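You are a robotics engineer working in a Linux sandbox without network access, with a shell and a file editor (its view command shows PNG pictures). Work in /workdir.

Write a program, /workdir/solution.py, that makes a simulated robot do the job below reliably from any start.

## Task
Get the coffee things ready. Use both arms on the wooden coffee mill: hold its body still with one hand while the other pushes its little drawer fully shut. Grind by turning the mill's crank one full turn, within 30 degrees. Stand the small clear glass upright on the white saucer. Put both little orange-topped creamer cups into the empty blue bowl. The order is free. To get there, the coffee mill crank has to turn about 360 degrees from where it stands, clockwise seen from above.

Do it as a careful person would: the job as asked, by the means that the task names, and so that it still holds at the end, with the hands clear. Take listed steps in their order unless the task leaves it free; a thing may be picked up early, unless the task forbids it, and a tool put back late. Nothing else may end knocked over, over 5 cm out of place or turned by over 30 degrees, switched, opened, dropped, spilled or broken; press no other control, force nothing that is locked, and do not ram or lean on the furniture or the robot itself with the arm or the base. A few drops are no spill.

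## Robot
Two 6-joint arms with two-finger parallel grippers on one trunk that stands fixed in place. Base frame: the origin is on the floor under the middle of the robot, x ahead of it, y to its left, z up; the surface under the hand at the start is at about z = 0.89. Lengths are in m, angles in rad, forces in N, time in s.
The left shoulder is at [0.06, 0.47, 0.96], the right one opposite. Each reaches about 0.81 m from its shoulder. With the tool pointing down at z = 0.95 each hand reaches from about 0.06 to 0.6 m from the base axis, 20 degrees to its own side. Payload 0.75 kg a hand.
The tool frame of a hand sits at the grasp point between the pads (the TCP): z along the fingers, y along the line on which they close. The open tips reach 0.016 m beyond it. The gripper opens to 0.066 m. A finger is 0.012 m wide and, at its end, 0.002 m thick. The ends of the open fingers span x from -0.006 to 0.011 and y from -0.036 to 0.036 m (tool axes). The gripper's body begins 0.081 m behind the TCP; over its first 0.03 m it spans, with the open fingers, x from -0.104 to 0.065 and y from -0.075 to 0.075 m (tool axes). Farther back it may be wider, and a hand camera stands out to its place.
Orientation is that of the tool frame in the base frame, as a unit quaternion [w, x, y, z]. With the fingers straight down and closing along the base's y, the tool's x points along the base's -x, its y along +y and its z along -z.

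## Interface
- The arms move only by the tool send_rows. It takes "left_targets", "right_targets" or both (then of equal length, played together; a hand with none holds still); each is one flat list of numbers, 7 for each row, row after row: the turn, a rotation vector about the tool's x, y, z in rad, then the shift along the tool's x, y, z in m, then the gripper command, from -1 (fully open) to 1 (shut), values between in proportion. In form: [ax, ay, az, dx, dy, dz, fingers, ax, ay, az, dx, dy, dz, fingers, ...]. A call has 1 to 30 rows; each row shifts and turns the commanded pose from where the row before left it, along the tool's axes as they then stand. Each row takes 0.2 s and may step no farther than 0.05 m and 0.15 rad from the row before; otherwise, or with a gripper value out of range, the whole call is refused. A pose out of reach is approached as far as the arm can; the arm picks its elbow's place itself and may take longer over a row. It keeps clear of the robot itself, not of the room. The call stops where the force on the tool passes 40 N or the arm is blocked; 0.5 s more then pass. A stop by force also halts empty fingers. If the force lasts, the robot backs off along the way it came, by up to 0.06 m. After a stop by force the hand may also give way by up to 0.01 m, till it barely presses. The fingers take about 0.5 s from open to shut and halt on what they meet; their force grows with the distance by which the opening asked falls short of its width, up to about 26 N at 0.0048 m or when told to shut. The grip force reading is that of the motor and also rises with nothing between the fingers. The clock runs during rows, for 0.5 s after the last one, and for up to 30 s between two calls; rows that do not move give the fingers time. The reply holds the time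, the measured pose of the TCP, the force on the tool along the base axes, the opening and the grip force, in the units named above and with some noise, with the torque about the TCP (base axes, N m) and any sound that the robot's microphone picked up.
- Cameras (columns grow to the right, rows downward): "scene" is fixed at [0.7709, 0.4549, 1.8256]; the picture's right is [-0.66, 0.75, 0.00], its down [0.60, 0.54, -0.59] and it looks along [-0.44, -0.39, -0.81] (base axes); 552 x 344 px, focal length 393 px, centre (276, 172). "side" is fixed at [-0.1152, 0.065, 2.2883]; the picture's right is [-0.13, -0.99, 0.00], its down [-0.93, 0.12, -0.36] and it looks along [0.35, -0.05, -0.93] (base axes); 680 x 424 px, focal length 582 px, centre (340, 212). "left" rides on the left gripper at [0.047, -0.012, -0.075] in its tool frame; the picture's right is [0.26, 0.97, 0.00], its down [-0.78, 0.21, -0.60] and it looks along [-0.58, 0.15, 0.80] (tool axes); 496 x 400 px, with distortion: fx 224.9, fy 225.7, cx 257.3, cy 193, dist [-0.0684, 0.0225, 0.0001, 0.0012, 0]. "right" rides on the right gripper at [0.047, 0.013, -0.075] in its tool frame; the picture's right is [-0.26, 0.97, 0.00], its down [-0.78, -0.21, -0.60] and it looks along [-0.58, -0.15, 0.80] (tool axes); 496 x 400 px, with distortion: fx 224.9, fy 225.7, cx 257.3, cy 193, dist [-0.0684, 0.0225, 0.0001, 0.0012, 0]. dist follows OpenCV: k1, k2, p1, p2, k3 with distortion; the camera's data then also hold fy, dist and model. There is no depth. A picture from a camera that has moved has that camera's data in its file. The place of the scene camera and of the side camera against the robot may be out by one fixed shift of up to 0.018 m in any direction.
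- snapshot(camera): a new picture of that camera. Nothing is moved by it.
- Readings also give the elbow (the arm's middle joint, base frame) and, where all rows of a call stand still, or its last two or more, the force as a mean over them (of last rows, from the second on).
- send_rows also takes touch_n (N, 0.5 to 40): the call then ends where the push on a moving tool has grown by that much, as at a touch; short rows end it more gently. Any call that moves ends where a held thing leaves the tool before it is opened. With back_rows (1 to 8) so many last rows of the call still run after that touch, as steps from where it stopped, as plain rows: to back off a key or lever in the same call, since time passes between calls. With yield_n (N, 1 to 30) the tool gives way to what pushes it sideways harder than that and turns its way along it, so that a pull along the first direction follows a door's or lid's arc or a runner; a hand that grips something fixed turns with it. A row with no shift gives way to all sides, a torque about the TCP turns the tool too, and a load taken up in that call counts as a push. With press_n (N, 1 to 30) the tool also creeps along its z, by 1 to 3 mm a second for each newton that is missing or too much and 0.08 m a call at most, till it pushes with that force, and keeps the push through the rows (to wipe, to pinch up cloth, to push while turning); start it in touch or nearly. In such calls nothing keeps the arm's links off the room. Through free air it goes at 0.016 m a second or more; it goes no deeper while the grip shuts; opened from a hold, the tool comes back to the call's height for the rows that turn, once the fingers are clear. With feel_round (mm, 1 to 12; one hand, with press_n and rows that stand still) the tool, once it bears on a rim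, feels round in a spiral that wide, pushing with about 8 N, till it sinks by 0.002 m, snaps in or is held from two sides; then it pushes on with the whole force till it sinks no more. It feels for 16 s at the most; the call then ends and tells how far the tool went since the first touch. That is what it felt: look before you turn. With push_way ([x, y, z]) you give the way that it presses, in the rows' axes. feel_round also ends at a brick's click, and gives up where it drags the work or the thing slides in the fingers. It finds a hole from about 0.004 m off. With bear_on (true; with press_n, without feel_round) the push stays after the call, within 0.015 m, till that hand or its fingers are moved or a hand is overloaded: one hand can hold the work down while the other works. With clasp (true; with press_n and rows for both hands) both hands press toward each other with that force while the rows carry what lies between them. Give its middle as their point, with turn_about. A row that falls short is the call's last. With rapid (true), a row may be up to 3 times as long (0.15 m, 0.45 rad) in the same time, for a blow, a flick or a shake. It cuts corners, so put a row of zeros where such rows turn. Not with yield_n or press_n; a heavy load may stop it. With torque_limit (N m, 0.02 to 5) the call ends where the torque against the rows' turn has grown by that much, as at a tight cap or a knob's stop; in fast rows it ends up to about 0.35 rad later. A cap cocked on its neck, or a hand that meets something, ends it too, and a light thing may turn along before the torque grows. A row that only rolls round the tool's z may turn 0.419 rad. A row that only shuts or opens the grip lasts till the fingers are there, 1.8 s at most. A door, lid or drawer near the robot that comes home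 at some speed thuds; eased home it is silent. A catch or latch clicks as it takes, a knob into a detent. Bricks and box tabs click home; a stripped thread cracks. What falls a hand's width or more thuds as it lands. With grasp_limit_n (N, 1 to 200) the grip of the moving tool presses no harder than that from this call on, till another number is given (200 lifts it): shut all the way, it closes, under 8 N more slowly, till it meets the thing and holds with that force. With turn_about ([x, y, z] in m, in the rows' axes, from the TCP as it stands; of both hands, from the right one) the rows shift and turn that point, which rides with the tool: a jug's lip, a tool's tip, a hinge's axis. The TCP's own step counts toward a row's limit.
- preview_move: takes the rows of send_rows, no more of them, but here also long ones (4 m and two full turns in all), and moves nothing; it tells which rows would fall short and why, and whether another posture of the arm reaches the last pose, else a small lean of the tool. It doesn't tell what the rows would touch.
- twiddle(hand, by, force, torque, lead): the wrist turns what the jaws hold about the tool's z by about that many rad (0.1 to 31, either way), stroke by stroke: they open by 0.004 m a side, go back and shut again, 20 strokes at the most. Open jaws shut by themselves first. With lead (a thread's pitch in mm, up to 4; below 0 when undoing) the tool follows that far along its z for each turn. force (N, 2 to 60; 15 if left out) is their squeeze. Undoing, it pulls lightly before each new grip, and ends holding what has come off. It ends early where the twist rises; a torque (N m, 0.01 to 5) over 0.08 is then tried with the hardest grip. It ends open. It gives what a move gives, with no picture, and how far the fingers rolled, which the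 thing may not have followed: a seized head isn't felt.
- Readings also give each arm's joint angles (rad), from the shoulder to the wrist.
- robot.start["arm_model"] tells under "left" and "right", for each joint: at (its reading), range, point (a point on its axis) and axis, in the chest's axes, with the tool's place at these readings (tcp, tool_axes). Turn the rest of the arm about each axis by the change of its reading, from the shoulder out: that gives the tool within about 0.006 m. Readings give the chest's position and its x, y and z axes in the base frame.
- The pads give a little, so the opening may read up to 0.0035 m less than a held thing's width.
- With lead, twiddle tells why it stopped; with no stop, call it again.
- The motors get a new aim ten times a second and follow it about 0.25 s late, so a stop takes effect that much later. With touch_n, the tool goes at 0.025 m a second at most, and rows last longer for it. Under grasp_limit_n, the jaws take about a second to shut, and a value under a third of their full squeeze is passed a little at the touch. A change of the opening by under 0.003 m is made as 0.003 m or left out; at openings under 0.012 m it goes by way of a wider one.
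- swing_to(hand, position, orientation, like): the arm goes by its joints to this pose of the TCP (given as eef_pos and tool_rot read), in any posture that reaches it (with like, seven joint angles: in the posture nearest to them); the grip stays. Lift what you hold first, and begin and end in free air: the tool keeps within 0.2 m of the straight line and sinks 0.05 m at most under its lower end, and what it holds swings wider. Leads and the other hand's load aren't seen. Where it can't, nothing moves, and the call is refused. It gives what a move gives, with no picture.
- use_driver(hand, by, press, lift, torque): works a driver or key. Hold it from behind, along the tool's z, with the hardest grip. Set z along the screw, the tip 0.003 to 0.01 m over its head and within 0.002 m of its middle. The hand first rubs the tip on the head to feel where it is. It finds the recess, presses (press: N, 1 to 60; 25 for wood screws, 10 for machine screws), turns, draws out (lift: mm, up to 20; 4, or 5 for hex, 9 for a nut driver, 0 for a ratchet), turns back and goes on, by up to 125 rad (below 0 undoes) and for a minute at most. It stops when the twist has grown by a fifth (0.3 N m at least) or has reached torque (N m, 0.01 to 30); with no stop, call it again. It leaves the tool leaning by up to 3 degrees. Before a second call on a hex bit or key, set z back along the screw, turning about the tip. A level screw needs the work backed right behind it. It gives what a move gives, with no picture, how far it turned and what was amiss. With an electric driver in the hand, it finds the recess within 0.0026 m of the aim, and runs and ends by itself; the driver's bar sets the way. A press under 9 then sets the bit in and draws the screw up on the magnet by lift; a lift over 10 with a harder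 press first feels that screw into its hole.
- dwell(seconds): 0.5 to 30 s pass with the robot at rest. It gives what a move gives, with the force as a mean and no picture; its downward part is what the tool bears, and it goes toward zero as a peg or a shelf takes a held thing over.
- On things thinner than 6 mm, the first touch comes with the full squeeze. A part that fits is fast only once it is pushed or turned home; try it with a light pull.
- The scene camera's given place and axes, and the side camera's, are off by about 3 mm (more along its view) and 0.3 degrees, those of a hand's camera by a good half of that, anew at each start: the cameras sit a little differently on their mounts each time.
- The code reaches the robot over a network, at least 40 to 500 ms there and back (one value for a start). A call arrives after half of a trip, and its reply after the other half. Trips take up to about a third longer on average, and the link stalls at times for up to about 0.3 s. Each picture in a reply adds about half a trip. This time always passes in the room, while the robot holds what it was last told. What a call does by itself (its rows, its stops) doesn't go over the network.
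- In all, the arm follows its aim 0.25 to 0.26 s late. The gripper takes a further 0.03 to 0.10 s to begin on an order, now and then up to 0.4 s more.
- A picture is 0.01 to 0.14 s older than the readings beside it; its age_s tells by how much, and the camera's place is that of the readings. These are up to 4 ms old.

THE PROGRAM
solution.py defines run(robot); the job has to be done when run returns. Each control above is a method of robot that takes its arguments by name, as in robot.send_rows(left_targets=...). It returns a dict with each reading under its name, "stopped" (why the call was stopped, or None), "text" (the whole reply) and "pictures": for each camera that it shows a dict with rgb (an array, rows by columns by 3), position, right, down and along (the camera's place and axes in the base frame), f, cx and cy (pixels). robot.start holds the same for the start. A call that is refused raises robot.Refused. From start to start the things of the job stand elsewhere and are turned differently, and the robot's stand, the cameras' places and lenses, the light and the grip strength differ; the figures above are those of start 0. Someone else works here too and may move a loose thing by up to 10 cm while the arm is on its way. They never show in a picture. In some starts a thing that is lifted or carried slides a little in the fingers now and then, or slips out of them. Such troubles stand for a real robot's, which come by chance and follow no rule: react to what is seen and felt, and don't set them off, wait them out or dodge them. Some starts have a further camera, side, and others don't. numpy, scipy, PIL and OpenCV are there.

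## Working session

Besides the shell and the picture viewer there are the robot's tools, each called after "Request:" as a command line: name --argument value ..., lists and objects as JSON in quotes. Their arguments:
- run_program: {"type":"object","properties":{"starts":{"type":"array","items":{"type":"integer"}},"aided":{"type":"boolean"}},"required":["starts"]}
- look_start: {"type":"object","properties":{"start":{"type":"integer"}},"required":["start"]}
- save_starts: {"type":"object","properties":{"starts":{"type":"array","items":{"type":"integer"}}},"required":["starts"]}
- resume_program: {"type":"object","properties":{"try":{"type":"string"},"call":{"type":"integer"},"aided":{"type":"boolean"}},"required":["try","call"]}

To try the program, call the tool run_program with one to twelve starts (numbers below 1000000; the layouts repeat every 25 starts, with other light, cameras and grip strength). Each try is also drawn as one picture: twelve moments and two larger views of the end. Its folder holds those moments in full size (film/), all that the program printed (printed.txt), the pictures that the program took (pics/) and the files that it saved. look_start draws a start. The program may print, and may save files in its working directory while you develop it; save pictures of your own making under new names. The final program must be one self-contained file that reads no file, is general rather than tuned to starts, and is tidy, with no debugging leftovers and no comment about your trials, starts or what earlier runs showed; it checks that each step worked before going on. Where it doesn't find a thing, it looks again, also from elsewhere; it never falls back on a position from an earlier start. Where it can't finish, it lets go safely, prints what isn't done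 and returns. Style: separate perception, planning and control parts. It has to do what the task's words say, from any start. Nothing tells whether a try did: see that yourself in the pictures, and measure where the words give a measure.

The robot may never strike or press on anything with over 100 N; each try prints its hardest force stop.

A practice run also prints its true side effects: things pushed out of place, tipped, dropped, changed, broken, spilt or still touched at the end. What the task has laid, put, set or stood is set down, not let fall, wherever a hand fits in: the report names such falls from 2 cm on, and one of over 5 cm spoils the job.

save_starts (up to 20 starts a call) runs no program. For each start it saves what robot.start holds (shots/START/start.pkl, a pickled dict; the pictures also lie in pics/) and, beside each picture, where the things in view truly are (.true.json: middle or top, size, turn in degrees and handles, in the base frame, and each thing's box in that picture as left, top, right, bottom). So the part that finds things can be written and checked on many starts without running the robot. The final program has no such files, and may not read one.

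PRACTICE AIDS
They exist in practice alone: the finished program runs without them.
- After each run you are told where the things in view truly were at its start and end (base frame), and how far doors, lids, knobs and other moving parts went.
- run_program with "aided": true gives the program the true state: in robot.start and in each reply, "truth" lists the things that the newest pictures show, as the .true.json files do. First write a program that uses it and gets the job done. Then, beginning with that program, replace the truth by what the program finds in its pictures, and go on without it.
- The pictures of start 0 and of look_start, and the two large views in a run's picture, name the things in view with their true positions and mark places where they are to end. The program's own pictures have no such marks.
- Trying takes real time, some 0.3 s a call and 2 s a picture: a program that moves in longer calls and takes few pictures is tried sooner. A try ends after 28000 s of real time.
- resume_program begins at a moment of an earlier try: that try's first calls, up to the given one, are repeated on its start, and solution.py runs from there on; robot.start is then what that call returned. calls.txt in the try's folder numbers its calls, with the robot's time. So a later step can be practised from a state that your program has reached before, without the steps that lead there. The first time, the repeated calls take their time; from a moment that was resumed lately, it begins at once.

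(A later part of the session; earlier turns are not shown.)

```bash
cd /workdir && cat src/g_moves.py src/h_control.py
```

```text
# ======================================================================================
# Planning: carrying the cups and the glass
# ======================================================================================

@dataclass(frozen=True)
class Grip:
    """How a thing is taken: the height of the TCP over its foot, the best tilt, how steeply
    the hand comes in, the force, and the openings that show that the thing is held."""
    height: float
    tilt: float
    descent: float
    force: float
    openings: tuple

    @staticmethod
    def above(pose):
        """Where the hand waits, higher than the thing, before it comes in."""
        return pose.shifted(0.07 * UP - 0.05 * heading(pose.yaw))

    def short_of(self, pose, distance):
        way = np.cos(self.descent) * heading(pose.yaw) - np.sin(self.descent) * UP
        return pose.shifted(-distance * way)


GRIPS = {CUP: Grip(0.034, np.radians(25), np.radians(55), 8, (0.036, 0.054)),
         GLASS: Grip(0.06, np.radians(45), np.radians(20), 15, (0.044, 0.062))}
CUP_RELEASE_OPENING = 0.056


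def plan_grip(arm, grip, foot, tilt, solids, bias=0.0):
    """The best pose with this tilt at which to take a thing or set it down, as (cost, pose)."""
    def rated(swing):
        pose = Pose(foot + grip.height * UP, arm.bearing(foot) + swing, tilt)
        passed = [pose, grip.short_of(pose, 0.055), grip.above(pose), pose.shifted(0.04 * UP)]
        return 0.2 * (swing - 2 * bias) ** 2 + arm.cost(passed, FULL_OPENING, solids), pose

    return cheapest(map(rated, degrees(-90, 90, 15)))


def plan_cup_release(arm, bowl, others, tilt, solids):
    """How to put down a cup that was taken with this tilt, as (cost, (entry, release)). The first
    cup goes to the far side of the bowl's floor. The second comes down the wall beside it, as low
    as the fingers can go, and so pushes it aside."""
    solids = [Basin(bowl)] + solids

    def rated(swing, lean, height, bend):
        yaw = arm.bearing(bowl) + swing

        def foot_at(z):
            by_wall = bowl_width(z - CUP_FOOT_RADIUS * np.sin(lean)) - CUP_FOOT_RADIUS - 0.0025
            return bowl + (-by_wall if others else min(by_wall, 0.016)) * heading(yaw + bend) + z * UP

        to_tcp = GRIPS[CUP].height * (np.cos(lean) * UP - np.sin(lean) * heading(yaw))
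        entry, release = (Pose(foot_at(z) + to_tcp, yaw, tilt + lean) for z in (BOWL_HEIGHT, height))
        squeezes = [max(0.052 - level_distance(foot_at(0.006 + CUP_HEIGHT), other), 0) for other in others]
        wish = 0.3 * swing ** 2 + 3 * lean ** 2 + 45 * height + 0.3 * min(bend ** 2, 1) + 60 * sum(squeezes)
        return wish + arm.strain(release), (entry, release)

    heights, bends = (np.arange(0.022, 0.04, 0.003), degrees(-180, 160, 20)) if others else (np.arange(0.01, 0.03, 0.003), [0])
    options = product(degrees(-30, 30, 15), degrees(0, 15, 5), heights, bends)
    return cheapest_lazily([rated(*option) for option in options],
                           lambda poses: arm.cost([*poses, poses[1].shifted(0.02 * UP)], CUP_RELEASE_OPENING, solids, 0.004))


def plan_carry(arm, kind, foot, plan_release, solids, bias=0.0):
    """The pose at which to take a thing so that it can be put where it belongs, as (cost, pose).
    `plan_release` gives (cost, pose) for a tilt."""
    grip = GRIPS[kind]
    options = []
    for tilt in degrees(15, 60, 7.5):
        cost, pose = plan_grip(arm, grip, foot, tilt, solids, bias)
        if pose:
            options.append((cost + (tilt - grip.tilt) ** 2, pose))
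    return cheapest_lazily(options, lambda pose: plan_release(pose.tilt)[0])


# ======================================================================================
# Planning: the mill
# ======================================================================================

HOLD_HEIGHT, HOLD_OPENING = 0.118, 0.036
PUSH_OPENING = 0.054
KNOB_OPENING, KNOB_SHORT = 0.052, 0.055


def plan_hold(arm, mill, solids, bias=0.0):
    """The pose that holds the mill's body by the post of its frame, as (cost, pose)."""
    def rated(swing, tilt):
        pose = Pose(mill.point(POST_X, 0, HOLD_HEIGHT), mill.yaw + swing, tilt)
        passed = [pose, pose.backed(0.03), pose.backed(0.07)]
        return 0.5 * (swing - bias) ** 2 + (tilt - np.radians(50)) ** 2 + arm.cost(passed, HOLD_OPENING, solids), pose

    return cheapest(rated(*option) for option in product(degrees(-60, 60, 7.5), degrees(35, 75, 5)))


def push_pose(mill, drawer, swing, tilt):
    """Fingertips on the front of the drawer, on both sides of its knob."""
    return Pose(mill.point(DRAWER_FRONT + drawer + 0.004, 0, 0.04), mill.yaw + np.pi + swing, tilt).backed(FINGERTIPS)


def plan_push(arm, mill, solids):
    """The swing and tilt with which to push the drawer, as (cost, (swing, tilt))."""
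    def rated(swing, tilt):
        passed = [push_pose(mill, drawer, swing, tilt) for drawer in (-0.01, mill.drawer / 2, mill.drawer + 0.035)]
        return 2 * swing ** 2 + (tilt - np.radians(45)) ** 2 + arm.cost(passed, PUSH_OPENING, solids), (swing, tilt)

    return cheapest(rated(*option) for option in product(degrees(-15, 15, 7.5), degrees(30, 65, 5)))


@dataclass(frozen=True)
class Stroke:
    """A part of the crank's turn: the hand takes the knob with this yaw and tilt, this far over
    its waist, and turns by `swing` while the crank turns clockwise by `sweep`."""
    yaw: float
    tilt: float
    rise: float
    sweep: float
    swing: float

    def at(self, mill, share):
        """The pose and the mill after this share of the stroke."""
        turned = replace(mill, crank=mill.crank - share * self.sweep)
        return Pose(turned.knob() + self.rise * UP, self.yaw - share * self.swing, self.tilt).backed(0.003), turned


def plan_stroke(arm, mill, remaining, solids):
    """The next stroke of the crank, as (cost, stroke). The knob rolls between the pads by as much
    as the hand doesn't turn with it, so the hand turns along where its reach allows."""
    solids = solids + mill_solids(mill)

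    def rated(middle, tilt, rise, sweep, share):
        swing = share * sweep
        yaw = arm.bearing(replace(mill, crank=mill.crank - sweep / 2).knob()) + middle + swing / 2
        wish = 0.3 * middle ** 2 + 0.3 * tilt ** 2 + 30 * rise + 2 * (sweep - swing) ** 2 + 0.5 * remaining / sweep / 3
        return wish, Stroke(yaw, tilt, rise, sweep, swing)

    def cost(stroke):
        moments = [stroke.at(mill, share) for share in (0, 0.5, 1)]
        stretch = max(arm.stretch(pose) for pose, _ in moments)
        return 1.5 * ramp(stretch, arm.longest - 0.035, arm.longest - 0.01) ** 2 + max(
            arm.cost([pose, pose.backed(KNOB_SHORT)], KNOB_OPENING, solids + crank_solids(turned)[:1])
            for pose, turned in moments)

    sweeps = {remaining / np.ceil(remaining / most) for most in np.radians([62, 46, 31])}
    options = product(degrees(-30, 30, 15), degrees(30, 80, 5), (0.002, 0.007), sweeps, (1, 0.6, 0.2))
    return cheapest_lazily([rated(*option) for option in options], cost)
# ======================================================================================
# Control: one hand
# ======================================================================================

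class Setback(Exception):
    """A step went wrong in a way that calls for another look and another try."""


def required(rated_plan, purpose):
    if rated_plan[1] is None:
        raise Setback(f"there is no reach or no room to {purpose}")
    return rated_plan[1]


class Slack:
    """The soft shoulder and elbow stay behind their commands: by their load, and by their
    friction against the way they last turned. This adds as much to each command."""

    def __init__(self, arm, pose):
        self.arm = arm
        self.angles = self._angles(pose)
        self.ways = np.zeros(2)

    def _angles(self, pose):
        """How far the upper arm is raised, and the forearm against it."""
        wrist = self.arm.to_wrist(pose)
        out = heading(np.arctan2(wrist[1], wrist[0]))
        upper, fore = (np.arctan2(link[2], link @ out) for link in (self.arm.elbow(pose), self.arm.forearm(pose)))
        return np.array([upper, fore - upper])

    def command(self, pose):
        """The position and axes to ask for, so that the hand comes to this pose next."""
        angles = self._angles(pose)
        self.ways = np.clip(self.ways + (angles - self.angles) / 0.002, -1, 1)
        self.angles = angles
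        wrist = self.arm.to_wrist(pose)
        out = np.hypot(wrist[0], wrist[1])
        leads = np.radians([3.5 * out - 0.6, 0] + self.ways * [1.5 * out + 0.3, 0.5])
        axis = heading(np.arctan2(wrist[1], wrist[0]) - np.pi / 2)
        lever = pose.position - self.arm.shoulder
        shift = np.cross(axis, leads[0] * lever + leads[1] * (lever - self.arm.elbow(pose)))
        return pose.position + shift, turn(axis * leads.sum()) @ pose.axes


class Hand:
    """Moves one hand and takes its pictures. `aim` is where it is meant to be, `pose` where it is,
    `load` the kind of thing that it carries."""

    def __init__(self, robot, side):
        self.robot, self.side = robot, side
        self.arm = Arm(robot.start, side)
        self.fingers = -1.0
        self.load = None
        self.table = None
        self._read(robot.start)
        self._start_afresh()
        self.slack = Slack(self.arm, self.pose)
        self.usual_joints = self.joints

    def _read(self, reply):
        w, *vector = reply[f"{self.side}_tool_rot"]
        self.axes = Rotation.from_quat([*vector, w]).as_matrix()
        yaw = np.arctan2(-self.axes[0, 1], self.axes[1, 1])
        tilt = np.arctan2(self.axes[:, 2] @ heading(yaw), -self.axes[2, 2])
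        self.pose = Pose(np.array(reply[f"{self.side}_eef_pos"]), yaw, tilt)
        self.opening = reply[f"{self.side}_gripper_width"]
        self.joints = [float(angle) for angle in reply[f"{self.side}_joint angles"]]

    def _start_afresh(self):
        self.aim, self._commanded = self.pose, (self.pose.position, self.axes)

    def _call(self, control, **arguments):
        try:
            reply = control(**arguments)
        except self.robot.Refused as refusal:
            self._start_afresh()
            raise Setback(f"a move of the {self.side} hand was refused: {refusal}") from None
        self._read(reply)
        fell_short = "out of reach" in reply["text"] and "short by 0.0 m" not in reply["text"]
        if reply["stopped"] or fell_short:
            self._start_afresh()
        if reply["stopped"]:
            raise Setback(f"the {self.side} hand was stopped: {reply['stopped']}")

    def _send(self, rows, **options):
        targets = [float(number) for row in rows for number in row]
        self._call(self.robot.send_rows, **{f"{self.side}_targets": targets}, **options)

    def _rows_to(self, position, axes):
        start, start_axes = self._commanded
        self._commanded = position, axes
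        rotation = Rotation.from_matrix(start_axes.T @ axes).as_rotvec()
        count = int(max(np.linalg.norm(rotation) / 0.145, np.linalg.norm(position - start) / 0.049)) + 1
        return [[*rotation / count, *(position - start) @ start_axes @ turn(rotation * row / count) / count, self.fingers]
                for row in range(count)]

    def follow(self, corners, step=0.035):
        """Goes through these poses, by this step in each row of 0.2 s. Near full stretch the
        joints' friction alone can read as a force stop; there the hand sets out again."""
        for repeats_left in range(5, -1, -1):
            path = [self.aim]
            for corner in corners:
                path += path[-1].steps_to(corner, step, min(4 * step, 0.12))
            path = [self.arm.within_reach(pose) for pose in path[1:]]
            try:
                return self._play(path)
            except Setback:
                if self.dropped() or not repeats_left or self.arm.stretch(self.pose) < self.arm.longest - 0.05:
                    raise
            corners = path[np.argmin([np.linalg.norm(pose.position - self.pose.position) for pose in path]):]

    def _play(self, path):
        rows = []
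        for pose in path:
            self.aim = pose
            rows += self._rows_to(*self.slack.command(pose))
            if len(rows) > 26 or pose is path[-1]:
                self._send(rows)
                rows = []

    def wound_up(self):
        """Whether the wrist has passed through straight, which leaves its joints near their ends."""
        return self.joints[5] < 0

    def unwind(self, goal):
        """Swings to a pose in free air, and into the arm's usual posture."""
        *vector, w = Rotation.from_matrix(goal.axes).as_quat().tolist()
        self._call(self.robot.swing_to, hand=self.side, position=goal.position.tolist(), orientation=[w, *vector],
                   like=self.usual_joints)
        self._start_afresh()

    def make_up_drift(self, goal):
        """In free air a hand rests far from its aim only if the robot has changed its command."""
        drift, twist = self.pose.position - self.aim.position, self.axes @ self.aim.axes.T
        if np.linalg.norm(drift) > 0.013 or Rotation.from_matrix(twist).magnitude() > 0.05:
            self._commanded = self._commanded[0] + drift, twist @ self._commanded[1]
            self.follow([goal])

    def glide(self, goal, step=0.008):
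        """Goes on to the goal, making up for the lag that the hand has now."""
        lag = np.clip(self.aim.position - self.pose.position, -0.012, 0.012)
        self.follow([goal.shifted(lag)], step)

    def settle(self, goal, tolerance=0.002):
        for _ in range(3):
            if np.linalg.norm(goal.position - self.pose.position) < tolerance:
                return
            self.glide(goal)

    def approach(self, line, last, first):
        """Moves along a line, which gives the pose for each distance short of its end: lines up
        at the first distance and goes on to the last."""
        self.settle(line(first))
        for distance in np.linspace(first, last, int((first - last) / 0.02) + 2)[1:]:
            self.glide(line(distance))

    def press(self, way, farthest, step=0.003):
        """Steps along a way until the hand falls behind its aim. False if it met nothing."""
        lags = [(self.aim.position - self.pose.position) @ way]
        for _ in range(round(farthest / step)):
            self.follow([self.aim.shifted(step * way)])
            lags.append((self.aim.position - self.pose.position) @ way)
            if lags[-1] - min(lags) > 0.0037:
                return True
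        return False

    def shift(self, *shifts):
        """Moves by each shift in turn from where the hand is, so that it stops pressing first."""
        here = replace(self.aim, position=self.pose.position)
        self.follow([here.shifted(total) for total in np.cumsum(shifts, axis=0)], 0.012)

    def open(self, opening=FULL_OPENING):
        fingers = float(np.clip(1 - 2 * opening / FULL_OPENING, -1, 1))
        self.load = None
        if fingers == self.fingers:
            return
        self.fingers = fingers
        try:
            self._send([[0] * 6 + [fingers]])
        except Setback:
            self._send([[0] * 6 + [fingers]])

    def let_go(self, opening):
        """Opens, and draws back along the fingers."""
        self.open(opening)
        self.shift(0.005 * UP, -0.06 * self.aim.axes[:, 2])

    def shut(self, force):
        self.fingers = 1.0
        self._send([[0] * 6 + [self.fingers]], grasp_limit_n=force)

    def dropped(self):
        """Whether the fingers have closed further than the thing they carried allows."""
        return self.load is not None and self.opening < GRIPS[self.load].openings[0]

    def load_points(self):
        """The corners of the carried thing in the tool's frame."""
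        if self.load is None:
            return np.empty((0, 3))
        return self.load.hull(-GRIPS[self.load].height * UP) @ self.aim.axes

    def points(self):
        return np.vstack([hand_points(round(self.opening, 2)), self.load_points()])

    def view(self):
        """A new picture, without the fingers and what can't be seen through between them."""
        picture = self.robot.snapshot(camera=self.side)["pictures"][self.side]
        hidden = finger_parts(self.opening) + [self.load_points()] * (self.load is CUP)
        view = View(picture, self.pose.position, [part @ self.axes.T + self.pose.position for part in hidden], self.table)
        self.table = view.table
        return view
```

```bash
cd /workdir && cat src/i_bench.py src/e_find.py
```

```text
# ======================================================================================
# The job: what is known of the table, and looking for more
# ======================================================================================

HOLDERS = {CUP: BOWL, GLASS: SAUCER}


class Scene:
    """Where the things were last seen."""

    def __init__(self):
        self.mill = None
        self.feet = {kind: [] for kind in (BOWL, SAUCER, CUP, GLASS)}

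    def note(self, kind, foot):
        """Notes a thing, in place of the nearest of its kind if all of them are known."""
        self.forget(kind, foot, 0.03)
        others = sorted(self.feet[kind], key=lambda known: -level_distance(known, foot))
        self.feet[kind] = [foot] + others[:kind.count - 1]

    def complete(self):
        return self.mill is not None and all(len(feet) == kind.count for kind, feet in self.feet.items())

    def loose(self, kind):
        return [foot for foot in self.feet[kind] if not self.in_holder(kind, foot)]

    def forget(self, kind, point, radius):
        self.feet[kind] = [foot for foot in self.feet[kind] if level_distance(foot, point) > radius]

    def in_holder(self, kind, foot):
        """Whether a cup at this place is in the bowl, or a glass on the saucer."""
        holder = HOLDERS.get(kind)
        return any(level_distance(foot, middle) < holder.radius for middle in self.feet.get(holder, ()))

    def taken(self, kind):
        """The spots of the table where no further thing of this kind can stand, as (point, radius)."""
        return [(self.mill.foot, 0.06 + kind.radius)] + [
            (foot, 0.8 * (other.radius + kind.radius)) for other, feet in self.feet.items() for foot in feet]

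    def solids(self, mill=True, without=()):
        """The obstacles, but for the things that stand at these points."""
        solids = [TABLE] + [pillar(kind, foot) for kind, feet in self.feet.items() for foot in feet
                            if all(level_distance(foot, point) > 0.8 * kind.radius for point in without)]
        if mill and self.mill:
            solids += mill_solids(self.mill) + crank_solids(self.mill)
        return solids


class Bench:
    """The two hands and the scene that they work in. `bias` turns looks and grips a little to one
    side, so that a further try doesn't meet the same glare or the same hindrance."""

    def __init__(self, robot):
        self.robot = robot
        self.hands = [Hand(robot, side) for side in ("left", "right")]
        self.scene = Scene()
        self.last_view = None
        self.bias = 0.0

    def other(self, hand):
        return self.hands[hand is self.hands[0]]

    def nearer(self, point):
        return min(self.hands, key=lambda hand: level_distance(point, hand.arm.shoulder))

    def choose(self, plan):
        """The hand for which `plan(hand)` gives the cheapest (cost, plan), with that plan."""
        cost, choice = cheapest((cost, (hand, made)) for hand in self.hands for cost, made in [plan(hand)])
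        if choice is None:
            raise Setback("neither hand has the reach and the room")
        return choice

    def travel(self, hand, goal, step=0.035):
        hand.follow(plan_route(hand.arm, hand.aim, goal, hand.points(), self.scene.solids()), step)
        hand.make_up_drift(goal)

    def park(self, hand):
        home = Pose(hand.arm.shoulder + [0.24, 0, 0.2], 0.0, 0.1)
        if np.linalg.norm(hand.pose.position - home.position) > 0.05:
            self.travel(hand, home)
        if hand.wound_up():
            hand.unwind(home)

    def park_both(self):
        for hand in self.hands:
            self.park(hand)

    def look_at(self, point, distance, hand=None, sight=None, slant=0.6):
        """A picture of the point from the given hand, or from the one that has the best view."""
        def plan(one):
            toward = one.arm.bearing(point) + self.bias if sight is None else sight
            cost, pose = plan_look(one.arm, point, distance, self.scene.solids(), toward, slant)
            return cost + level_distance(point, one.arm.shoulder), pose

        hand, pose = (hand, required(plan(hand), "look")) if hand else self.choose(plan)
        self.park(self.other(hand))
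        if hand.wound_up():
            self.park(hand)
        self.travel(hand, pose)
        hand.open()
        self.last_view = hand.view()
        return self.last_view

    def fixed_views(self):
        """Pictures from the fixed cameras, with the hands out of the way."""
        self.park_both()
        return [View(self.robot.snapshot(camera=name)["pictures"][name])
                for name in ("scene", "side") if name in self.robot.start["pictures"]]

    def surveys(self):
        """Ever more pictures of the whole table: first from the fixed cameras, then also from the
        hands, high up."""
        views = self.fixed_views()
        yield views
        for ahead, inward, tilt in ((0.24, 0.17, -0.1), (0.33, 0.3, 0.1)):
            for hand in self.hands:
                across = -np.sign(hand.arm.shoulder[1])
                self.travel(hand, Pose(hand.arm.shoulder + [ahead, across * inward, 0.25], 0.2 * across, tilt))
                views = views + [hand.view()]
                self.park(hand)
            yield views

    def guesses(self, views, kind, count):
        """The likeliest places of further things of a kind."""
        for view, part in product(views, outline_corners(MILL[0], self.scene.mill)):
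            view.hide(part, 1)
        found = find_round(views, kind, count + 3, self.scene.taken(kind))
        return [foot for foot, score in found if score > 0.2 and self.in_reach(foot)][:count]

    def survey(self):
        """Finds the mill and the rough places of the other things, as far as they aren't known."""
        for views in self.surveys():
            self.scene.mill = self.scene.mill or find_mill(views)
            if self.scene.mill:
                for kind, feet in self.scene.feet.items():
                    if len(feet) < kind.count:
                        feet += self.guesses(views, kind, kind.count - len(feet))
                return
        raise Setback("the coffee mill is not to be seen")

    def check(self, kind, point):
        """Looks closely about a point of the table, and notes the things of a kind that stand
        there. Gives the foot of the nearest, or None."""
        point = np.append(point[:2], TABLE_Z)
        view = self.look_at(point + kind.height / 2 * UP, 0.23)
        self.scene.forget(kind, point, 0.03)
        found = [foot for foot in locate(view, kind, point, 0.12) if not self.scene.in_holder(kind, foot)]
        found.sort(key=lambda foot: -level_distance(foot, point))
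        for foot in found:
            self.scene.note(kind, foot)
        return found[-1] if found else None

    def places_to_try(self, kind):
        yield from self.scene.loose(kind)
        tried = []
        for views in self.surveys():
            for point in self.guesses(views, kind, 3):
                if all(level_distance(point, other) > 0.05 for other in tried):
                    tried.append(point)
                    yield point

    def find(self, kind):
        """The foot of a thing that stands on the table. Looks where it was last seen, then
        wherever the pictures of the whole table suggest."""
        for point in self.places_to_try(kind):
            foot = self.check(kind, point)
            if foot is not None and level_distance(foot, point) > 0.04:
                foot = self.check(kind, foot)
            if foot is not None:
                return foot
        raise Setback(f"the {kind.name} is not to be seen")

    def in_reach(self, point):
        arm = self.nearer(point).arm
        return level_distance(point, arm.shoulder) < arm.longest + arm.hand

    def check_mill(self, hand=None):
        """Notes how the mill's body stands. With no hand given, looks across the drawer's way,
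        and notes how far that is out as well."""
        mill = self.scene.mill
        middle = mill.point(mill.drawer / 2, 0, 0.06)
        across = min((mill.yaw + 1.75, mill.yaw - 1.75), key=lambda sight: abs(wrap(sight)))
        drawers = [mill.drawer] if hand else np.arange(0, 0.076, 0.015)
        for distance, swing in ((0.3, 0), (0.36, 0.25), (0.36, -0.25)):
            sight = swing + self.bias / 2 + (hand.arm.bearing(middle) if hand else across)
            found = locate_mill(self.look_at(middle, distance, hand, sight=sight, slant=0.75), mill, drawers)
            if found:
                self.scene.mill = found
                return found
        raise Setback("the coffee mill is not where it was")

    def check_crank(self, hand):
        mill = self.scene.mill
        hub = mill.foot + KNOB_WAIST * UP
        for swing, slant in ((0, 1.1), (0.5, 1.2), (-0.5, 0.9)):
            found = locate_crank(self.look_at(hub, 0.27, hand, sight=hand.arm.bearing(hub) + swing, slant=slant), mill)
            if found:
                self.scene.mill = found
                return found
        raise Setback("the crank's knob is not to be seen")
# ======================================================================================
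# Perception: finding the things
# ======================================================================================

WORK_XS, WORK_YS = (0.2, 0.86), (-0.6, 0.55)


def square_about(point, half_width, step, rises=(0,)):
    span = (-half_width, half_width + step / 2)
    return np.vstack([table_grid(span, span, step) + (rise - TABLE_Z) * UP + point for rise in rises])


def wood_blobs(view, count):
    """Feet over which the picture shows dark wood, with none round about."""
    feet = table_grid(WORK_XS, WORK_YS, 0.01)
    inside = lathe(((0.045, 0.01), (0.045, 0.07), (0.02, 0.04)), 8)
    around = lathe(((0.15, 0.04),), 16)
    wood = view.material("wood")[0] * view.clear
    shares = [view.sample(wood, view.project(feet[:, None] + points)).mean(1) for points in (inside, around)]
    return [foot for foot, score in peaks(feet, shares[0] - shares[1], 0.1, count) if score > 0.3]


def match(view, model, place, half_width, step, rises=(0,)):
    """The best shift of a place within a square about it, as (score, place)."""
    feet = square_about(place.foot, half_width, step, rises)
    scores = scan(view, model, place, feet)
    return scores.max(), replace(place, foot=feet[scores.argmax()])


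def best(scored):
    return max(scored, key=lambda entry: entry[0])


def mill_matches(view):
    """The mill fitted to the picture with its drawer out of each side in turn, as (score, place)."""
    def attempt(blob, yaw):
        return match(view, MILL, Place(blob - 0.025 * heading(yaw), wrap(yaw), 0.055), 0.05, 0.005)

    trials = [attempt(blob, yaw) + (blob,)
              for blob in wood_blobs(view, 2) for yaw in np.arange(0, 2 * np.pi, np.pi / 12)]
    if not trials:
        return []
    _, rough, blob = best(trials)
    yaw = fit(view, MILL, rough, [0.02, 0.02, 0.01, 0.2, 0.02, 0], reach=0.012).place.yaw
    fits = [fit(view, MILL, attempt(blob, yaw + k * np.pi / 2)[1], [0.01, 0.01, 0.005, 0.05, 0.005, 0], reach=0.01)
            for k in range(4)]
    return [(found.support * found.seen, found.place) for found in fits]


def find_mill(views):
    """The place of the mill on which the pictures agree best, its crank unknown, or None."""
    matches = [entry for view in views for entry in mill_matches(view)]
    groups = [[(score, other) for score, other in matches
               if level_distance(place.foot, other.foot) < 0.05 and abs(wrap(place.yaw - other.yaw)) < 0.3]
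              for _, place in matches]
    group = max(groups, key=lambda entries: sum(score ** 4 for score, _ in entries), default=[(0, None)])
    score, place = best(group)
    if score < 0.6:
        return None
    foot = np.average([other.foot for _, other in group], axis=0, weights=[s ** 4 for s, _ in group])
    return replace(place, foot=np.append(foot[:2], TABLE_Z), crank=np.nan)


def find_round(views, kind, count, taken):
    """The likeliest feet of a round thing as (foot, score), best first. `taken` holds
    (point, radius) for the spots where it cannot be."""
    step = 0.005
    feet = table_grid(WORK_XS, WORK_YS, step)
    maps = np.array([scan(view, kind.model, Place(feet[0]), feet) for view in views], np.float32)
    for point, radius in taken:
        maps[:, np.linalg.norm(feet[:, :2] - point[:2], axis=1) < radius] = 0
    # The cameras disagree by a centimetre or two, so each one's scores are spread that far.
    disc = cv2.getStructuringElement(cv2.MORPH_ELLIPSE, (9, 9))
    columns = len(np.arange(*WORK_YS, step))
    spread = np.array([cv2.dilate(scores.reshape(-1, columns), disc).ravel() for scores in maps])
    found = []
    for foot, score in peaks(feet, (spread.max(0) + spread.mean(0)) / 2, 0.06, count):
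        near = np.flatnonzero(np.linalg.norm(feet - foot, axis=1) < 0.03)
        tops = maps[:, near].argmax(1)
        found.append((np.average(feet[near[tops]], axis=0, weights=maps[:, near].max(1) ** 4 + 1e-9), score))
    return found


# ======================================================================================
# Perception: close looks with a hand's camera
# ======================================================================================

SKEW_SPREAD = 0.04
ROUND_SPREAD = (0.03, 0.03, 0.006, 0, 0, 0)


def credible(fitted, least_support, least_seen):
    likely = np.linalg.norm(fitted.skew) < 3.1 * SKEW_SPREAD
    return likely and fitted.support > least_support and fitted.seen > least_seen


def locate(view, kind, near, half_width, least_seen=0.5):
    """The feet of the things of this kind within a square about a point, the clearest first."""
    feet = square_about(near, half_width, min(0.004, half_width / 10))
    tops = peaks(feet, scan(view, kind.model, Place(near), feet), 1.4 * kind.radius, kind.count + 1)
    fits = [fit(view, kind.model, Place(foot), ROUND_SPREAD, SKEW_SPREAD) for foot, score in tops if score > 0.6 * least_seen]
    return [fitted.place.foot for fitted in fits if credible(fitted, kind.support, least_seen)][:kind.count]


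def fit_about(view, model, guesses, spread, least_support, least_seen=0.5, skew_spread=SKEW_SPREAD):
    """The place of a thing that is within two or three centimetres of one of these places, or None.
    Other things may line up with it, so a fit counts for less the farther off it ends."""
    rated = [(least_support - 0.1, None)]
    for guess in guesses:
        feet = square_about(guess.foot, 0.027, 0.003, np.linspace(-0.021, 0.021, 7))
        for foot, _ in [(guess.foot, 0)] + peaks(feet, scan(view, model, guess, feet), 0.012, 6):
            fitted = fit(view, model, replace(guess, foot=foot), spread, skew_spread)
            surprise = np.sum(((fitted.place.foot - guess.foot) / 0.02) ** 2) + np.sum((fitted.skew / SKEW_SPREAD) ** 2) / 2
            if credible(fitted, least_support, least_seen):
                rated.append((fitted.support - 0.03 * surprise, fitted.place))
    return best(rated)[1]


def locate_ahead(view, kind, near):
    """The foot of a thing that is expected right before the fingers, or None."""
    found = fit_about(view, kind.model, [Place(near)], ROUND_SPREAD, kind.support)
    return found and found.foot


def locate_in_bowl(view, near):
    """Where the cups are from the middle of the bowl, as (how well the picture shows into the bowl,
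    offsets). Whatever in it is of a cup's size and isn't blue is a cup."""
    rim = fit(view, BOWL.model, match(view, BOWL.model, Place(near), 0.04, 0.004)[1], [0.02, 0.02, 0.01, 0, 0, 0])
    bowl = rim.place.foot
    feet = square_about(bowl + 0.01 * UP, 0.045, 0.002)
    feet = feet[np.linalg.norm(feet[:, :2] - bowl[:2], axis=1) < 0.045]
    lids = view.project(feet[:, None] + lathe([(radius, CUP_HEIGHT) for radius in (0.008, 0.017, 0.024)], 12))
    opening = view.covered(bowl + lathe(((BOWL_RADIUS - 0.006, BOWL_HEIGHT),)), 0)
    likeness = view.material("cup on blue")[0] * opening * view.clear
    offsets = []
    for _ in range(CUP.count):
        shares = view.sample(likeness, lids).mean(1)
        if shares.max() > 0.4:
            offsets.append(feet[shares.argmax()] - bowl)
            likeness *= 1 - view.covered(CUP.hull(bowl + offsets[-1]), 1)
    sight = view.position - bowl
    return (rim.support > 0.6) * rim.seen ** 4 * sight[2] / np.linalg.norm(sight), offsets


def locate_mill(view, near, drawers):
    """The mill within 0.12 m of a place, with its drawer out by about one of the given lengths, or None."""
    def rough(drawer):
        _, place = match(view, MILL, replace(near, drawer=drawer), 0.12, 0.007)
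        return best(match(view, MILL, replace(place, yaw=near.yaw + swing), 0.012, 0.004)
                    for swing in np.radians([-16, -8, 0, 8, 16]))[1]

    spread = (0.03, 0.03, 0.008, 0.1, 0.01 if len(drawers) > 1 else 0, 0)
    found = fit_about(view, MILL, map(rough, drawers), spread, 0.68)
    return found and replace(found, crank=near.crank + found.yaw - near.yaw)


def locate_mill_ahead(view, model, mill):
    """The mill that is expected right before the fingers, or None."""
    return fit_about(view, model, [mill], (0.03, 0.03, 0.008, 0.05, 0, 0), 0.45, least_seen=0.3)


def locate_crank(view, mill):
    """The mill with its crank where the picture shows it, or None."""
    score, rough = best(match(view, KNOB, replace(mill, crank=crank), 0.012, 0.003)
                        for crank in np.radians(np.arange(0, 360, 8)))
    found = fit(view, KNOB, rough, [0.015, 0.015, 0.005, 0, 0, 0])
    return with_knob(mill, found.place.knob()) if score > 0.55 and found.support > 0.6 and found.seen > 0.7 else None


def locate_knob(view, mill):
    """The middle of the crank's knob, from close by, or None."""
    found = fit_about(view, KNOB, [mill], (0.015, 0.015, 0.015, 0, 0, 0), 0.55, skew_spread=0)
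    return found and found.knob()


def with_knob(mill, knob):
    """The mill with its crank pointing at the knob."""
    return replace(mill, crank=np.arctan2(knob[1] - mill.foot[1], knob[0] - mill.foot[0]))
```

```bash
cd /workdir && cat src/c_view.py src/d_match.py; cat dev/hook.py dev/trace.py dev/cups.py
```

```text
# ======================================================================================
# Perception: pictures
# ======================================================================================

def ramp(value, low, high):
    """0 at low, 1 at high, whichever of the two is the greater."""
    return np.clip((value - low) / (high - low), 0, 1)


def table_grid(xs, ys, step):
    x, y = np.meshgrid(np.arange(xs[0], xs[1], step), np.arange(ys[0], ys[1], step), indexing="ij")
    return np.column_stack([x.ravel(), y.ravel(), np.full(x.size, TABLE_Z)])


class View:
    """A picture with its camera. Colours are taken relative to the table's, which takes out
    the light and the camera's cast. `tcp` is given for a camera that rides on a hand."""

    def __init__(self, picture, tcp=None, hidden=(), known_table=None):
        self.rgb = np.asarray(picture["rgb"], np.float32) + 4
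        self.position = np.asarray(picture["position"], float)
        u, _, vt = np.linalg.svd(np.column_stack([picture["right"], picture["down"], picture["along"]]))
        self.axes = u @ vt
        self.focal = np.array([picture["f"], picture.get("fy", picture["f"])])
        self.centre = np.array([picture["cx"], picture["cy"]])
        self.dist = np.asarray(picture.get("dist", np.zeros(5)), float)
        self.tcp = tcp
        self.clear = np.ones(self.rgb.shape[:2], np.float32)
        for corners in hidden:
            self.hide(corners)
        self.table = self._table_colour(known_table)
        self._maps = {}

    def project(self, points):
        """Pixels of the points; those behind or far beside the camera land outside the picture."""
        local = (points - self.position) @ self.axes
        depth = np.maximum(local[..., 2], 1e-3)
        x, y = np.clip(local[..., 0] / depth, -3, 3), np.clip(local[..., 1] / depth, -3, 3)
        if self.dist.any():
            k1, k2, p1, p2, k3 = self.dist
            r = x * x + y * y
            gain = 1 + r * (k1 + r * (k2 + r * k3))
            x, y = (x * gain + 2 * p1 * x * y + p2 * (r + 2 * x * x),
                    y * gain + p1 * (r + 2 * y * y) + 2 * p2 * x * y)
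        return np.stack([x, y], -1) * self.focal + self.centre

    @staticmethod
    def sample(image, pixels):
        """The image at these pixels (rows by columns by 2); 0 outside it."""
        return cv2.remap(image, pixels.astype(np.float32), None, cv2.INTER_LINEAR)

    def hide(self, corners, margin=4):
        """Leave out the pixels that this convex solid covers."""
        self.clear *= 1 - self.covered(corners, margin)

    def covered(self, corners, margin):
        """A map that is 1 on and about the pixels that this convex solid covers."""
        mask = np.zeros_like(self.clear)
        share = np.linspace(0, 1, 9)[:, None, None, None]
        points = (corners[:, None] * share + corners[None] * (1 - share)).reshape(-1, 3)
        local = (points - self.position) @ self.axes
        points = points[np.hypot(local[:, 0], local[:, 1]) < 2.2 * local[:, 2]]
        if len(points) > 2:
            hull = cv2.convexHull(self.project(points).round().astype(np.int32))
            cv2.fillConvexPoly(mask, hull, 1)
            cv2.polylines(mask, [hull], True, 1, 2 * margin)
        return mask

    def _table_colour(self, known):
        spots = table_grid((0.28, 0.8), (-0.55, 0.4), 0.01)
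        if self.tcp is not None:
            spots = spots[np.linalg.norm(spots - self.position, axis=1) < 0.45]
        if len(spots):
            pixels = self.project(spots)[None]
            colours = self.sample(self.rgb, pixels)[0][self.sample(self.clear, pixels)[0] > 0.99]
            red, green, blue = colours.T
            colours = colours[(green > 70) & (red > green) & (red < 1.45 * green)
                              & (blue < 0.88 * red) & (blue > 0.4 * red)]
            if len(colours) > (0 if known is None else 150):
                return np.median(colours, axis=0)
        return np.array([206, 185, 145], np.float32) if known is None else known

    def material(self, name):
        """Two maps of a material: how like it each pixel is, and a sharp one that drops at its edge."""
        if name not in self._maps:
            shade = cv2.GaussianBlur(self.rgb, (0, 0), 0.7) / self.table
            self._maps[name] = tuple(np.ascontiguousarray(m, np.float32) for m in material_maps(name, shade))
        return self._maps[name]


def material_maps(name, shade):
    red, green, blue = shade.transpose(2, 0, 1)
    light, redness, blueness = np.log(green), np.log(red / green), np.log(blue / green)
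    cool = blueness - redness
    dull = ramp(blueness, -0.8, -0.62)  # brass and fruit are of a purer orange than the lids
    if name == "lid":
        return ramp(redness, 0.1, 0.2) * ramp(blueness, -0.18, -0.32) * dull, -blue
    if name == "shiny lid":  # seen from low down it mirrors the room, and goes pale
        return np.ones_like(cool), np.minimum(redness, 0.25)
    if name == "anything":
        return np.ones_like(cool), np.dstack([light, 1.5 * cool, 2 * redness])
    if name == "cup on blue":  # its white side counts too, but its lid for more
        return 0.7 * ramp(cool, 0.55, 0.4) + 0.3 * ramp(cool, 0.05, -0.08), -cool
    if name == "blue":
        return ramp(cool, 0.3, 0.55) * ramp(light, 0.15, 0.0) * ramp(light, -1.5, -1.1), blue - red
    if name == "white":
        return ramp(cool, 0.12, 0.24) * ramp(cool, 0.7, 0.55) * ramp(light, -0.15, 0.0), blue
    if name == "wood":
        return ramp(np.log(blue), -0.4, -0.7) * ramp(cool, -0.02, -0.15), 0.5 * np.minimum(redness, 0.3) - (green + blue) / 2
    if name == "knob":
        tint = np.minimum(redness, redness + blueness + 0.15)
        return ramp(tint, 0.05, 0.16) * ramp(light, -0.05, -0.3), np.clip(tint, -0.1, 0.25) - 0.3 * np.maximum(green, 0.5)
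    if name == "glass on white":
        return ramp(cool, 0.1, 0.2) * ramp(light, -0.5, -0.3), -light
    # The planks are bluer where they are lighter; glass dims them without making them browner.
    on_table = ramp(light, -0.75, -0.55) * ramp(np.abs(redness), 0.22, 0.14) * ramp(np.abs(blueness), 0.32, 0.22)
    if name == "glass":
        return on_table, 0.7 * cool - light
    return on_table, cool
# ======================================================================================
# Perception: matching shapes to pictures
# ======================================================================================

# Materials that show only by the step at their edge, with the step that counts in full.
FAINT = {"anything": 0.25, "shiny lid": 0.07, "glass": 0.07, "glass floor": 0.06, "glass on white": 0.05}


def drop_between(inner, outer):
    """How far a sharp map falls, or, if it has several channels, how far it changes in any way."""
    return inner - outer if inner.ndim == 2 else np.linalg.norm(inner - outer, axis=2)


def outline_corners(outline, place):
    rotation = turn(UP * place.yaw)
    return [part @ rotation.T + place.foot for part in outline.parts(place)]


def trace(view, parts, spacing):
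    """Points round the common outline of convex parts, some pixels apart. Each is given as two
    corners (indices into the stacked parts) and the share of the way from the one to the other."""
    local = (np.vstack(parts) - view.position) @ view.axes
    depth = np.maximum(local[:, 2], 0.01)
    flat = (local[:, :2] / depth[:, None] * view.focal).astype(np.float32)
    starts = np.cumsum([0] + [len(part) for part in parts])
    hulls = [cv2.convexHull(flat[a:b], returnPoints=False).ravel() + a for a, b in zip(starts, starts[1:])]
    first, second, shares = [], [], []
    for hull in hulls:
        after = np.roll(hull, -1)
        lengths = np.linalg.norm(flat[after] - flat[hull], axis=1)
        ends = np.concatenate([[0], np.cumsum(lengths)])
        steps = np.arange(spacing / 2, ends[-1], spacing)
        edge = np.searchsorted(ends, steps) - 1
        a, b, share = hull[edge], after[edge], (steps - ends[edge]) / lengths[edge]
        spots = flat[a] + (flat[b] - flat[a]) * share[:, None]
        free = np.ones(len(steps), bool)
        for other in hulls:
            if other is not hull:
                way = flat[np.roll(other, -1)] - flat[other]
                outward = way[:, ::-1] * [1, -1] / (np.linalg.norm(way, axis=1)[:, None] + 1e-9)
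                free &= ((spots[:, None] - flat[other]) * outward).sum(-1).max(1) > -0.2
        share = share * depth[a] / (share * depth[a] + (1 - share) * depth[b])
        first.append(a[free]), second.append(b[free]), shares.append(share[free])
    return np.concatenate(first), np.concatenate(second), np.concatenate(shares)[:, None]


def pixels_per_metre(view, point):
    return view.focal[0] / max((point - view.position) @ view.axes[:, 2], 0.03)


def outline_pixels(view, corners, traced, shifts=0.0):
    """Pixels and outward normals of traced points."""
    first, second, share = traced
    way = corners[second] - corners[first]
    points = corners[first] + way * share + shifts
    pixels = view.project(points)
    tangent = view.project(points + way * 0.01) - pixels
    return pixels, tangent[..., ::-1] * [1, -1] / (np.linalg.norm(tangent, axis=-1, keepdims=True) + 1e-9)


def outline_scores(view, outline, place, shifts):
    """For each shift of the place: how well the picture shows the outline (up to 1), and how
    much of it is in sight."""
    parts = outline_corners(outline, place)
    corners = np.vstack(parts)
    scale = pixels_per_metre(view, corners.mean(0))
    traced = trace(view, parts, max(1.5, np.ptp(corners, axis=0).max() * scale / 16))
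    if not len(traced[0]):
        return np.zeros(len(shifts)), np.zeros(len(shifts))
    pixels, normals = outline_pixels(view, corners, traced, shifts[:, None])
    step = normals * max(1.5, outline.margin * scale)
    inner, outer = pixels - step, pixels + step
    in_sight = view.sample(view.clear, inner) * view.sample(view.clear, outer)
    likeness, sharp = view.material(outline.material)
    if outline.material in FAINT:
        in_sight *= view.sample(likeness, inner) * view.sample(likeness, outer)
        drop = drop_between(view.sample(sharp, inner), view.sample(sharp, outer)) / FAINT[outline.material]
        evidence = np.clip(drop, -1, 1)
    else:
        evidence = view.sample(likeness, inner) * (1 - view.sample(likeness, outer))
    seen = in_sight.mean(1)
    return (evidence * in_sight).mean(1) / np.maximum(seen, 0.7), seen


def scan(view, model, place, feet):
    """How well the picture shows the model with its foot at each of these points."""
    scores = np.zeros(len(feet))
    tile = 0.08 if view.tcp is None else 0.025
    tiles = np.unique(np.floor(feet[:, :2] / tile), axis=0, return_inverse=True)[1].ravel()
    for group in np.split(np.argsort(tiles, kind="stable"), np.cumsum(np.bincount(tiles))[:-1]):
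        middle = feet[group].mean(0)
        found = [outline_scores(view, outline, replace(place, foot=middle), feet[group] - middle)[0]
                 for outline in model]
        scores[group] = np.average(found, axis=0, weights=[2] + [1] * (len(found) - 1))
    return scores


def peaks(feet, scores, apart, count):
    """The best points of a scan that lie apart from one another, as (foot, score)."""
    scores, best = scores.copy(), []
    while len(best) < count and scores.max() > 0:
        k = scores.argmax()
        best.append((feet[k], scores[k]))
        scores[np.linalg.norm(feet - feet[k], axis=1) < apart] = 0
    return best


@dataclass(frozen=True)
class Fit:
    """A model fitted to a picture. `skew` is the turn by which the hand really differs from its
    reading, `support` the share of the outline in sight that has an edge, `seen` the share in sight."""
    place: Place
    skew: np.ndarray
    support: float
    seen: float


def find_edges(view, material, pixels, normals, reach):
    """Along each normal: how far out the material's edge lies, and whether there is one."""
    offsets = np.arange(-reach - 0.75, reach + 0.8, 0.25)
    line = pixels[:, None] + offsets[:, None] * normals[:, None]
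    likeness, sharp = view.material(material)
    values = view.sample(sharp, line)
    drop = drop_between(values[:, :-6], values[:, 6:])
    in_sight = view.sample(view.clear, line).min(1) > 0.99
    if material in FAINT:
        ground = view.sample(likeness, line)
        drop *= ground[:, :-6] * ground[:, 6:]
        in_sight &= ground.mean(1) > 0.6
    offsets = offsets[3:-3]
    best = np.argmax(drop * np.exp(-0.5 * (offsets / reach) ** 2), axis=1)
    strong = drop[np.arange(len(best)), best] > 0.2 * FAINT.get(material, 0.25)
    return offsets[best], strong, in_sight


def fit(view, model, place, spread, skew_spread=0.0, reach=0.008):
    """Draws the model's outlines onto the edges of the picture. `spread` tells how far x, y, z,
    yaw, drawer and crank may be from the given place (0: fixed), `reach` how far edges are sought."""
    prior = np.concatenate([place.foot, [place.yaw, place.drawer, place.crank], np.zeros(3)])
    spreads = np.concatenate([spread, np.full(3, skew_spread)])
    free = np.flatnonzero(spreads)
    pivot = view.position if view.tcp is None else view.tcp

    def parts_at(state, outline):
        rotation = turn(state[6:])
        return [(part - pivot) @ rotation + pivot
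                for part in outline_corners(outline, Place(state[:3], *state[3:6]))]

    state = prior.copy()
    scale = pixels_per_metre(view, np.vstack(parts_at(state, model[0])).mean(0))
    widest = float(np.clip(reach * scale, 2, 20))
    blur = max(0.5, 0.0005 * scale)
    support = seen = 0.0
    for search in np.maximum(widest * np.array([1, 1, 0.6, 0.4, 0.25, 0.15, 0.15]), 3 * blur):
        rows, gaps, counts = [], [], np.zeros(2)
        for outline in model:
            parts = parts_at(state, outline)
            traced = trace(view, parts, 2.0 if view.tcp is None else 3.0)
            if not len(traced[0]):
                continue
            pixels, normals = outline_pixels(view, np.vstack(parts), traced)
            gap, strong, in_sight = find_edges(view, outline.material, pixels, normals, search)
            moves = [outline_pixels(view, np.vstack(parts_at(state + 1e-5 * np.eye(9)[k], outline)), traced)[0]
                     - pixels for k in free]
            use = strong & in_sight
            rows.append((np.array(moves) * normals).sum(-1).T[use] / 1e-5)
            gaps.append(gap[use])
            counts += len(use), in_sight.sum()
        if sum(map(len, gaps)) < 8:
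            return Fit(place, np.zeros(3), 0.0, 0.0)
        rows, gaps = np.vstack(rows), np.concatenate(gaps)
        step = np.zeros(len(free))
        for _ in range(4):
            # Neighbouring points err alike, so all of them count as some two dozen good ones.
            weights = 25 / len(gaps) / blur ** 2 / (1 + ((gaps - rows @ step) / max(0.3 * search, blur)) ** 2)
            step = np.linalg.solve(rows.T @ (rows * weights[:, None]) + np.diag(spreads[free] ** -2.0),
                                   rows.T @ (weights * gaps) + (prior - state)[free] / spreads[free] ** 2)
        state[free] += step
        close = np.abs(gaps - rows @ step) < 1.8 * blur
        support, seen = close.sum() / counts[1], counts[1] / counts[0]
    return Fit(Place(state[:3], *state[3:6]), state[6:], float(support), float(seen))


import pickle
np.set_printoptions(precision=4,suppress=True,linewidth=170)
QUIET=False; LOG=[]; TRUTH={}; LAST={}
class Spy:
    def __init__(s,robot):
        s._r=robot; s.start=robot.start; s.Refused=robot.Refused; s._note(robot.start); s.n=0
    def _note(s,r):
        if 'clock' in r: LAST.update({k:v for k,v in r.items() if k not in('pictures','arm_model')})
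        if r.get('truth'):
            for n in {t['name'] for t in r['truth']}: TRUTH[n]=[t for t in r['truth'] if t['name']==n]
    def __getattr__(s,name):
        def call(**kw):
            r=getattr(s._r,name)(**kw); s._note(r); s.n+=1
            if name=='snapshot':
                c=kw['camera']; pic=dict(r['pictures'][c])
                LOG.append(dict(tag='%s %d'%(c,s.n),h=c,cam=c,pic=pic,r=dict(LAST),truth={k:list(v) for k,v in TRUTH.items()}))
            if r.get('stopped') and not QUIET: print('   !! stopped',s.n,r['stopped'])
            return r
        return call
def dump(robot): pickle.dump(dict(log=LOG,start=robot.start),open('log.pkl','wb'))
def true_foot(n,k=0): return np.array(TRUTH[n][k]['centre'][:2]+[TABLE_Z])
def brief(n): return [{k:v for k,v in t.items() if k not in('name','size','box','handles','axis','pivot','moves','shut_open')} for t in TRUTH.get(n,[])]
def show(h,tag=''): print('  ',tag,h.side,'t',LAST['clock'],'p',h.pose.position,'lag',((h.pose.position-h.aim.position)*1e3).round(1),'F',LAST[h.side+'_wrist_force'],'w',h.opening,LAST[h.side+'_grip_force'])
def _err(name,foot):
    if name not in TRUTH: return '?'
    d=min((np.array(foot)-np.array(t['centre'][:2]+[TABLE_Z]) for t in TRUTH[name]),key=np.linalg.norm)
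    return (d*1e3).round().astype(int).tolist()
_NAMES={'creamer cup':'creamer cup','blue bowl':'cereal bowl','saucer':'saucer','glass':'small glass'}
_TR=open('trace.txt','w'); _print=print
def _say(*a): _print('%4.0f #%d'%(LAST['clock'],len(LOG)-1),*a,file=_TR,flush=True)
def print(*a): _say(*a); _print('%.0f'%LAST['clock'],*a)
def _wrap(name,after):
    f=globals()[name]
    def g(*a,**k):
        r=f(*a,**k); LOG[-1].setdefault('calls',[]).append((name,[('low' if x is CUP_FROM_LOW_DOWN else 'on' if x is GLASS_ON_SAUCER else x.name) if isinstance(x,Kind) else 'front' if x is MILL_FROM_FRONT else 'behind' if x is MILL_FROM_BEHIND else vars(x) if isinstance(x,Place) else x for x in a[1:]],k)); after(r,*a,**k); return r
    globals()[name]=g
def _now(n): return TRUTH[n][0]['now'] if n in TRUTH else 0
_wrap('locate',lambda r,v,kind,*a,**k:_say(kind.name,[_err(_NAMES[kind.name],f) for f in r]))
_wrap('locate_ahead',lambda r,v,kind,*a,**k:_say('ahead',kind.name,r is not None and _err(_NAMES[kind.name],r)))
_wrap('locate_in_bowl',lambda r,v,b:_say('inbowl %.2f'%r[0],[(o[:2]*1e3).round().astype(int).tolist() for o in r[1]]))
_wrap('locate_mill',lambda r,*a:_say('mill',r and (_err('hand coffee mill',r.foot),'yaw %.0f dr %.1f/%.1f'%(np.degrees(r.yaw),r.drawer*1e3,_now('coffee mill drawer')*1e3))))
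_wrap('locate_mill_ahead',lambda r,*a:_say('mill ahead',r and (_err('hand coffee mill',r.foot),'yaw %.0f'%np.degrees(r.yaw))))
_wrap('locate_crank',lambda r,*a:_say('crank',r and '%.0f/%.0f'%((90-np.degrees(r.crank-r.yaw))%360,_now('coffee mill crank'))))
_wrap('locate_knob',lambda r,v,m:_say('knob',r is not None and (((r-m.knob())*1e3).round().astype(int).tolist(),'cr %.0f/%.0f'%((90-np.degrees(with_knob(m,r).crank-m.yaw))%360,_now('coffee mill crank')))))
_shut=Hand.shut
def _shut2(h,f): _shut(h,f); _say('shut',h.side,h.opening,'tilt %.0f'%np.degrees(h.pose.tilt),'z %.0f'%((h.pose.position[2]-TABLE_Z)*1e3))
Hand.shut=_shut2
_press=Hand.press
def _press2(h,way,far,*a):
    p=h.pose.position; r=_press(h,way,far,*a); _say('press',r,'%.0f'%((h.pose.position-p)@way*1e3),'lag %.0f'%((h.aim.position-h.pose.position)@way*1e3)); return r
Hand.press=_press2
_send=Hand._send; MOVES=[]
def _send2(h,rows,**o):
    c=h._commanded[0]; a=h.aim
    try: _send(h,rows,**o)
    finally:
        extra=[l for l in LAST['text'].split('\n') if not l.startswith(('left_','right_','clock','chest','truth')) and l.strip() and 'joints allow' not in l and 'stops so far' not in l]
        if extra and not LAST['stopped']: _say('   ',str(extra)[:160])
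        MOVES.append(dict(side=h.side,t=LAST['clock'],n=len(rows),cmd=c,aim=(a.position,a.yaw,a.tilt),pos=h.pose.position,yaw=h.pose.yaw,tilt=h.pose.tilt,F=LAST[h.side+'_wrist_force'],w=h.opening,extra=extra,q=LAST[h.side+'_joint angles'],stretch=h.arm.stretch(h.pose),ways=h.slack.ways))
Hand._send=_send2
_run=run
def run(robot):
    robot=Spy(robot)
    try: _run(robot)
    finally: dump(robot); pickle.dump(MOVES,open('moves.pkl','wb'))
_sd=CupCarry.set_down
def _state(h,tag):
    h.robot.snapshot(camera='scene'); LOG.pop()
    b=np.array(TRUTH['cereal bowl'][0]['centre']); b[2]=TABLE_Z; f=heading(h.aim.yaw); s=heading(h.aim.yaw+np.pi/2)
    loc=lambda p:[int(round(x*1e3)) for x in ((p-b)@f,(p-b)@s,p[2]-TABLE_Z)]
    _say('  ',tag,'tcp',loc(h.pose.position),'aim',loc(h.aim.position),[(loc(np.array(t['centre'])),t['tilt']) for t in TRUTH['creamer cup'] if level_distance(t['centre'],b)<.12],'bowl',TRUTH['cereal bowl'][0]['tilt'])
def _sd2(self):
    h=self.hand; f=Hand._send
    def g(hh,rows,**o):
        try: f(hh,rows,**o)
        finally: _state(hh,'w%.0f'%(hh.opening*1e3))
    e,r=self.release(); b=self.scene.feet[BOWL][0]; _say('   plan tilt %.0f->%.0f'%(np.degrees(self.grasp.tilt),np.degrees(r.tilt)),((e.position-b)*1e3).round(),((r.position-b)*1e3).round())
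    _state(h,'hover'); Hand._send=g
    try: _sd(self)
    finally: Hand._send=f
CupCarry.set_down=_sd2
def _run(robot):
    bench=Bench(robot); bench.survey()
    for k in range(3):
        try: put_cups_in_bowl(bench); break
        except Setback as s:
            print('Setback',s)
            if 'front' not in str(s): break
```

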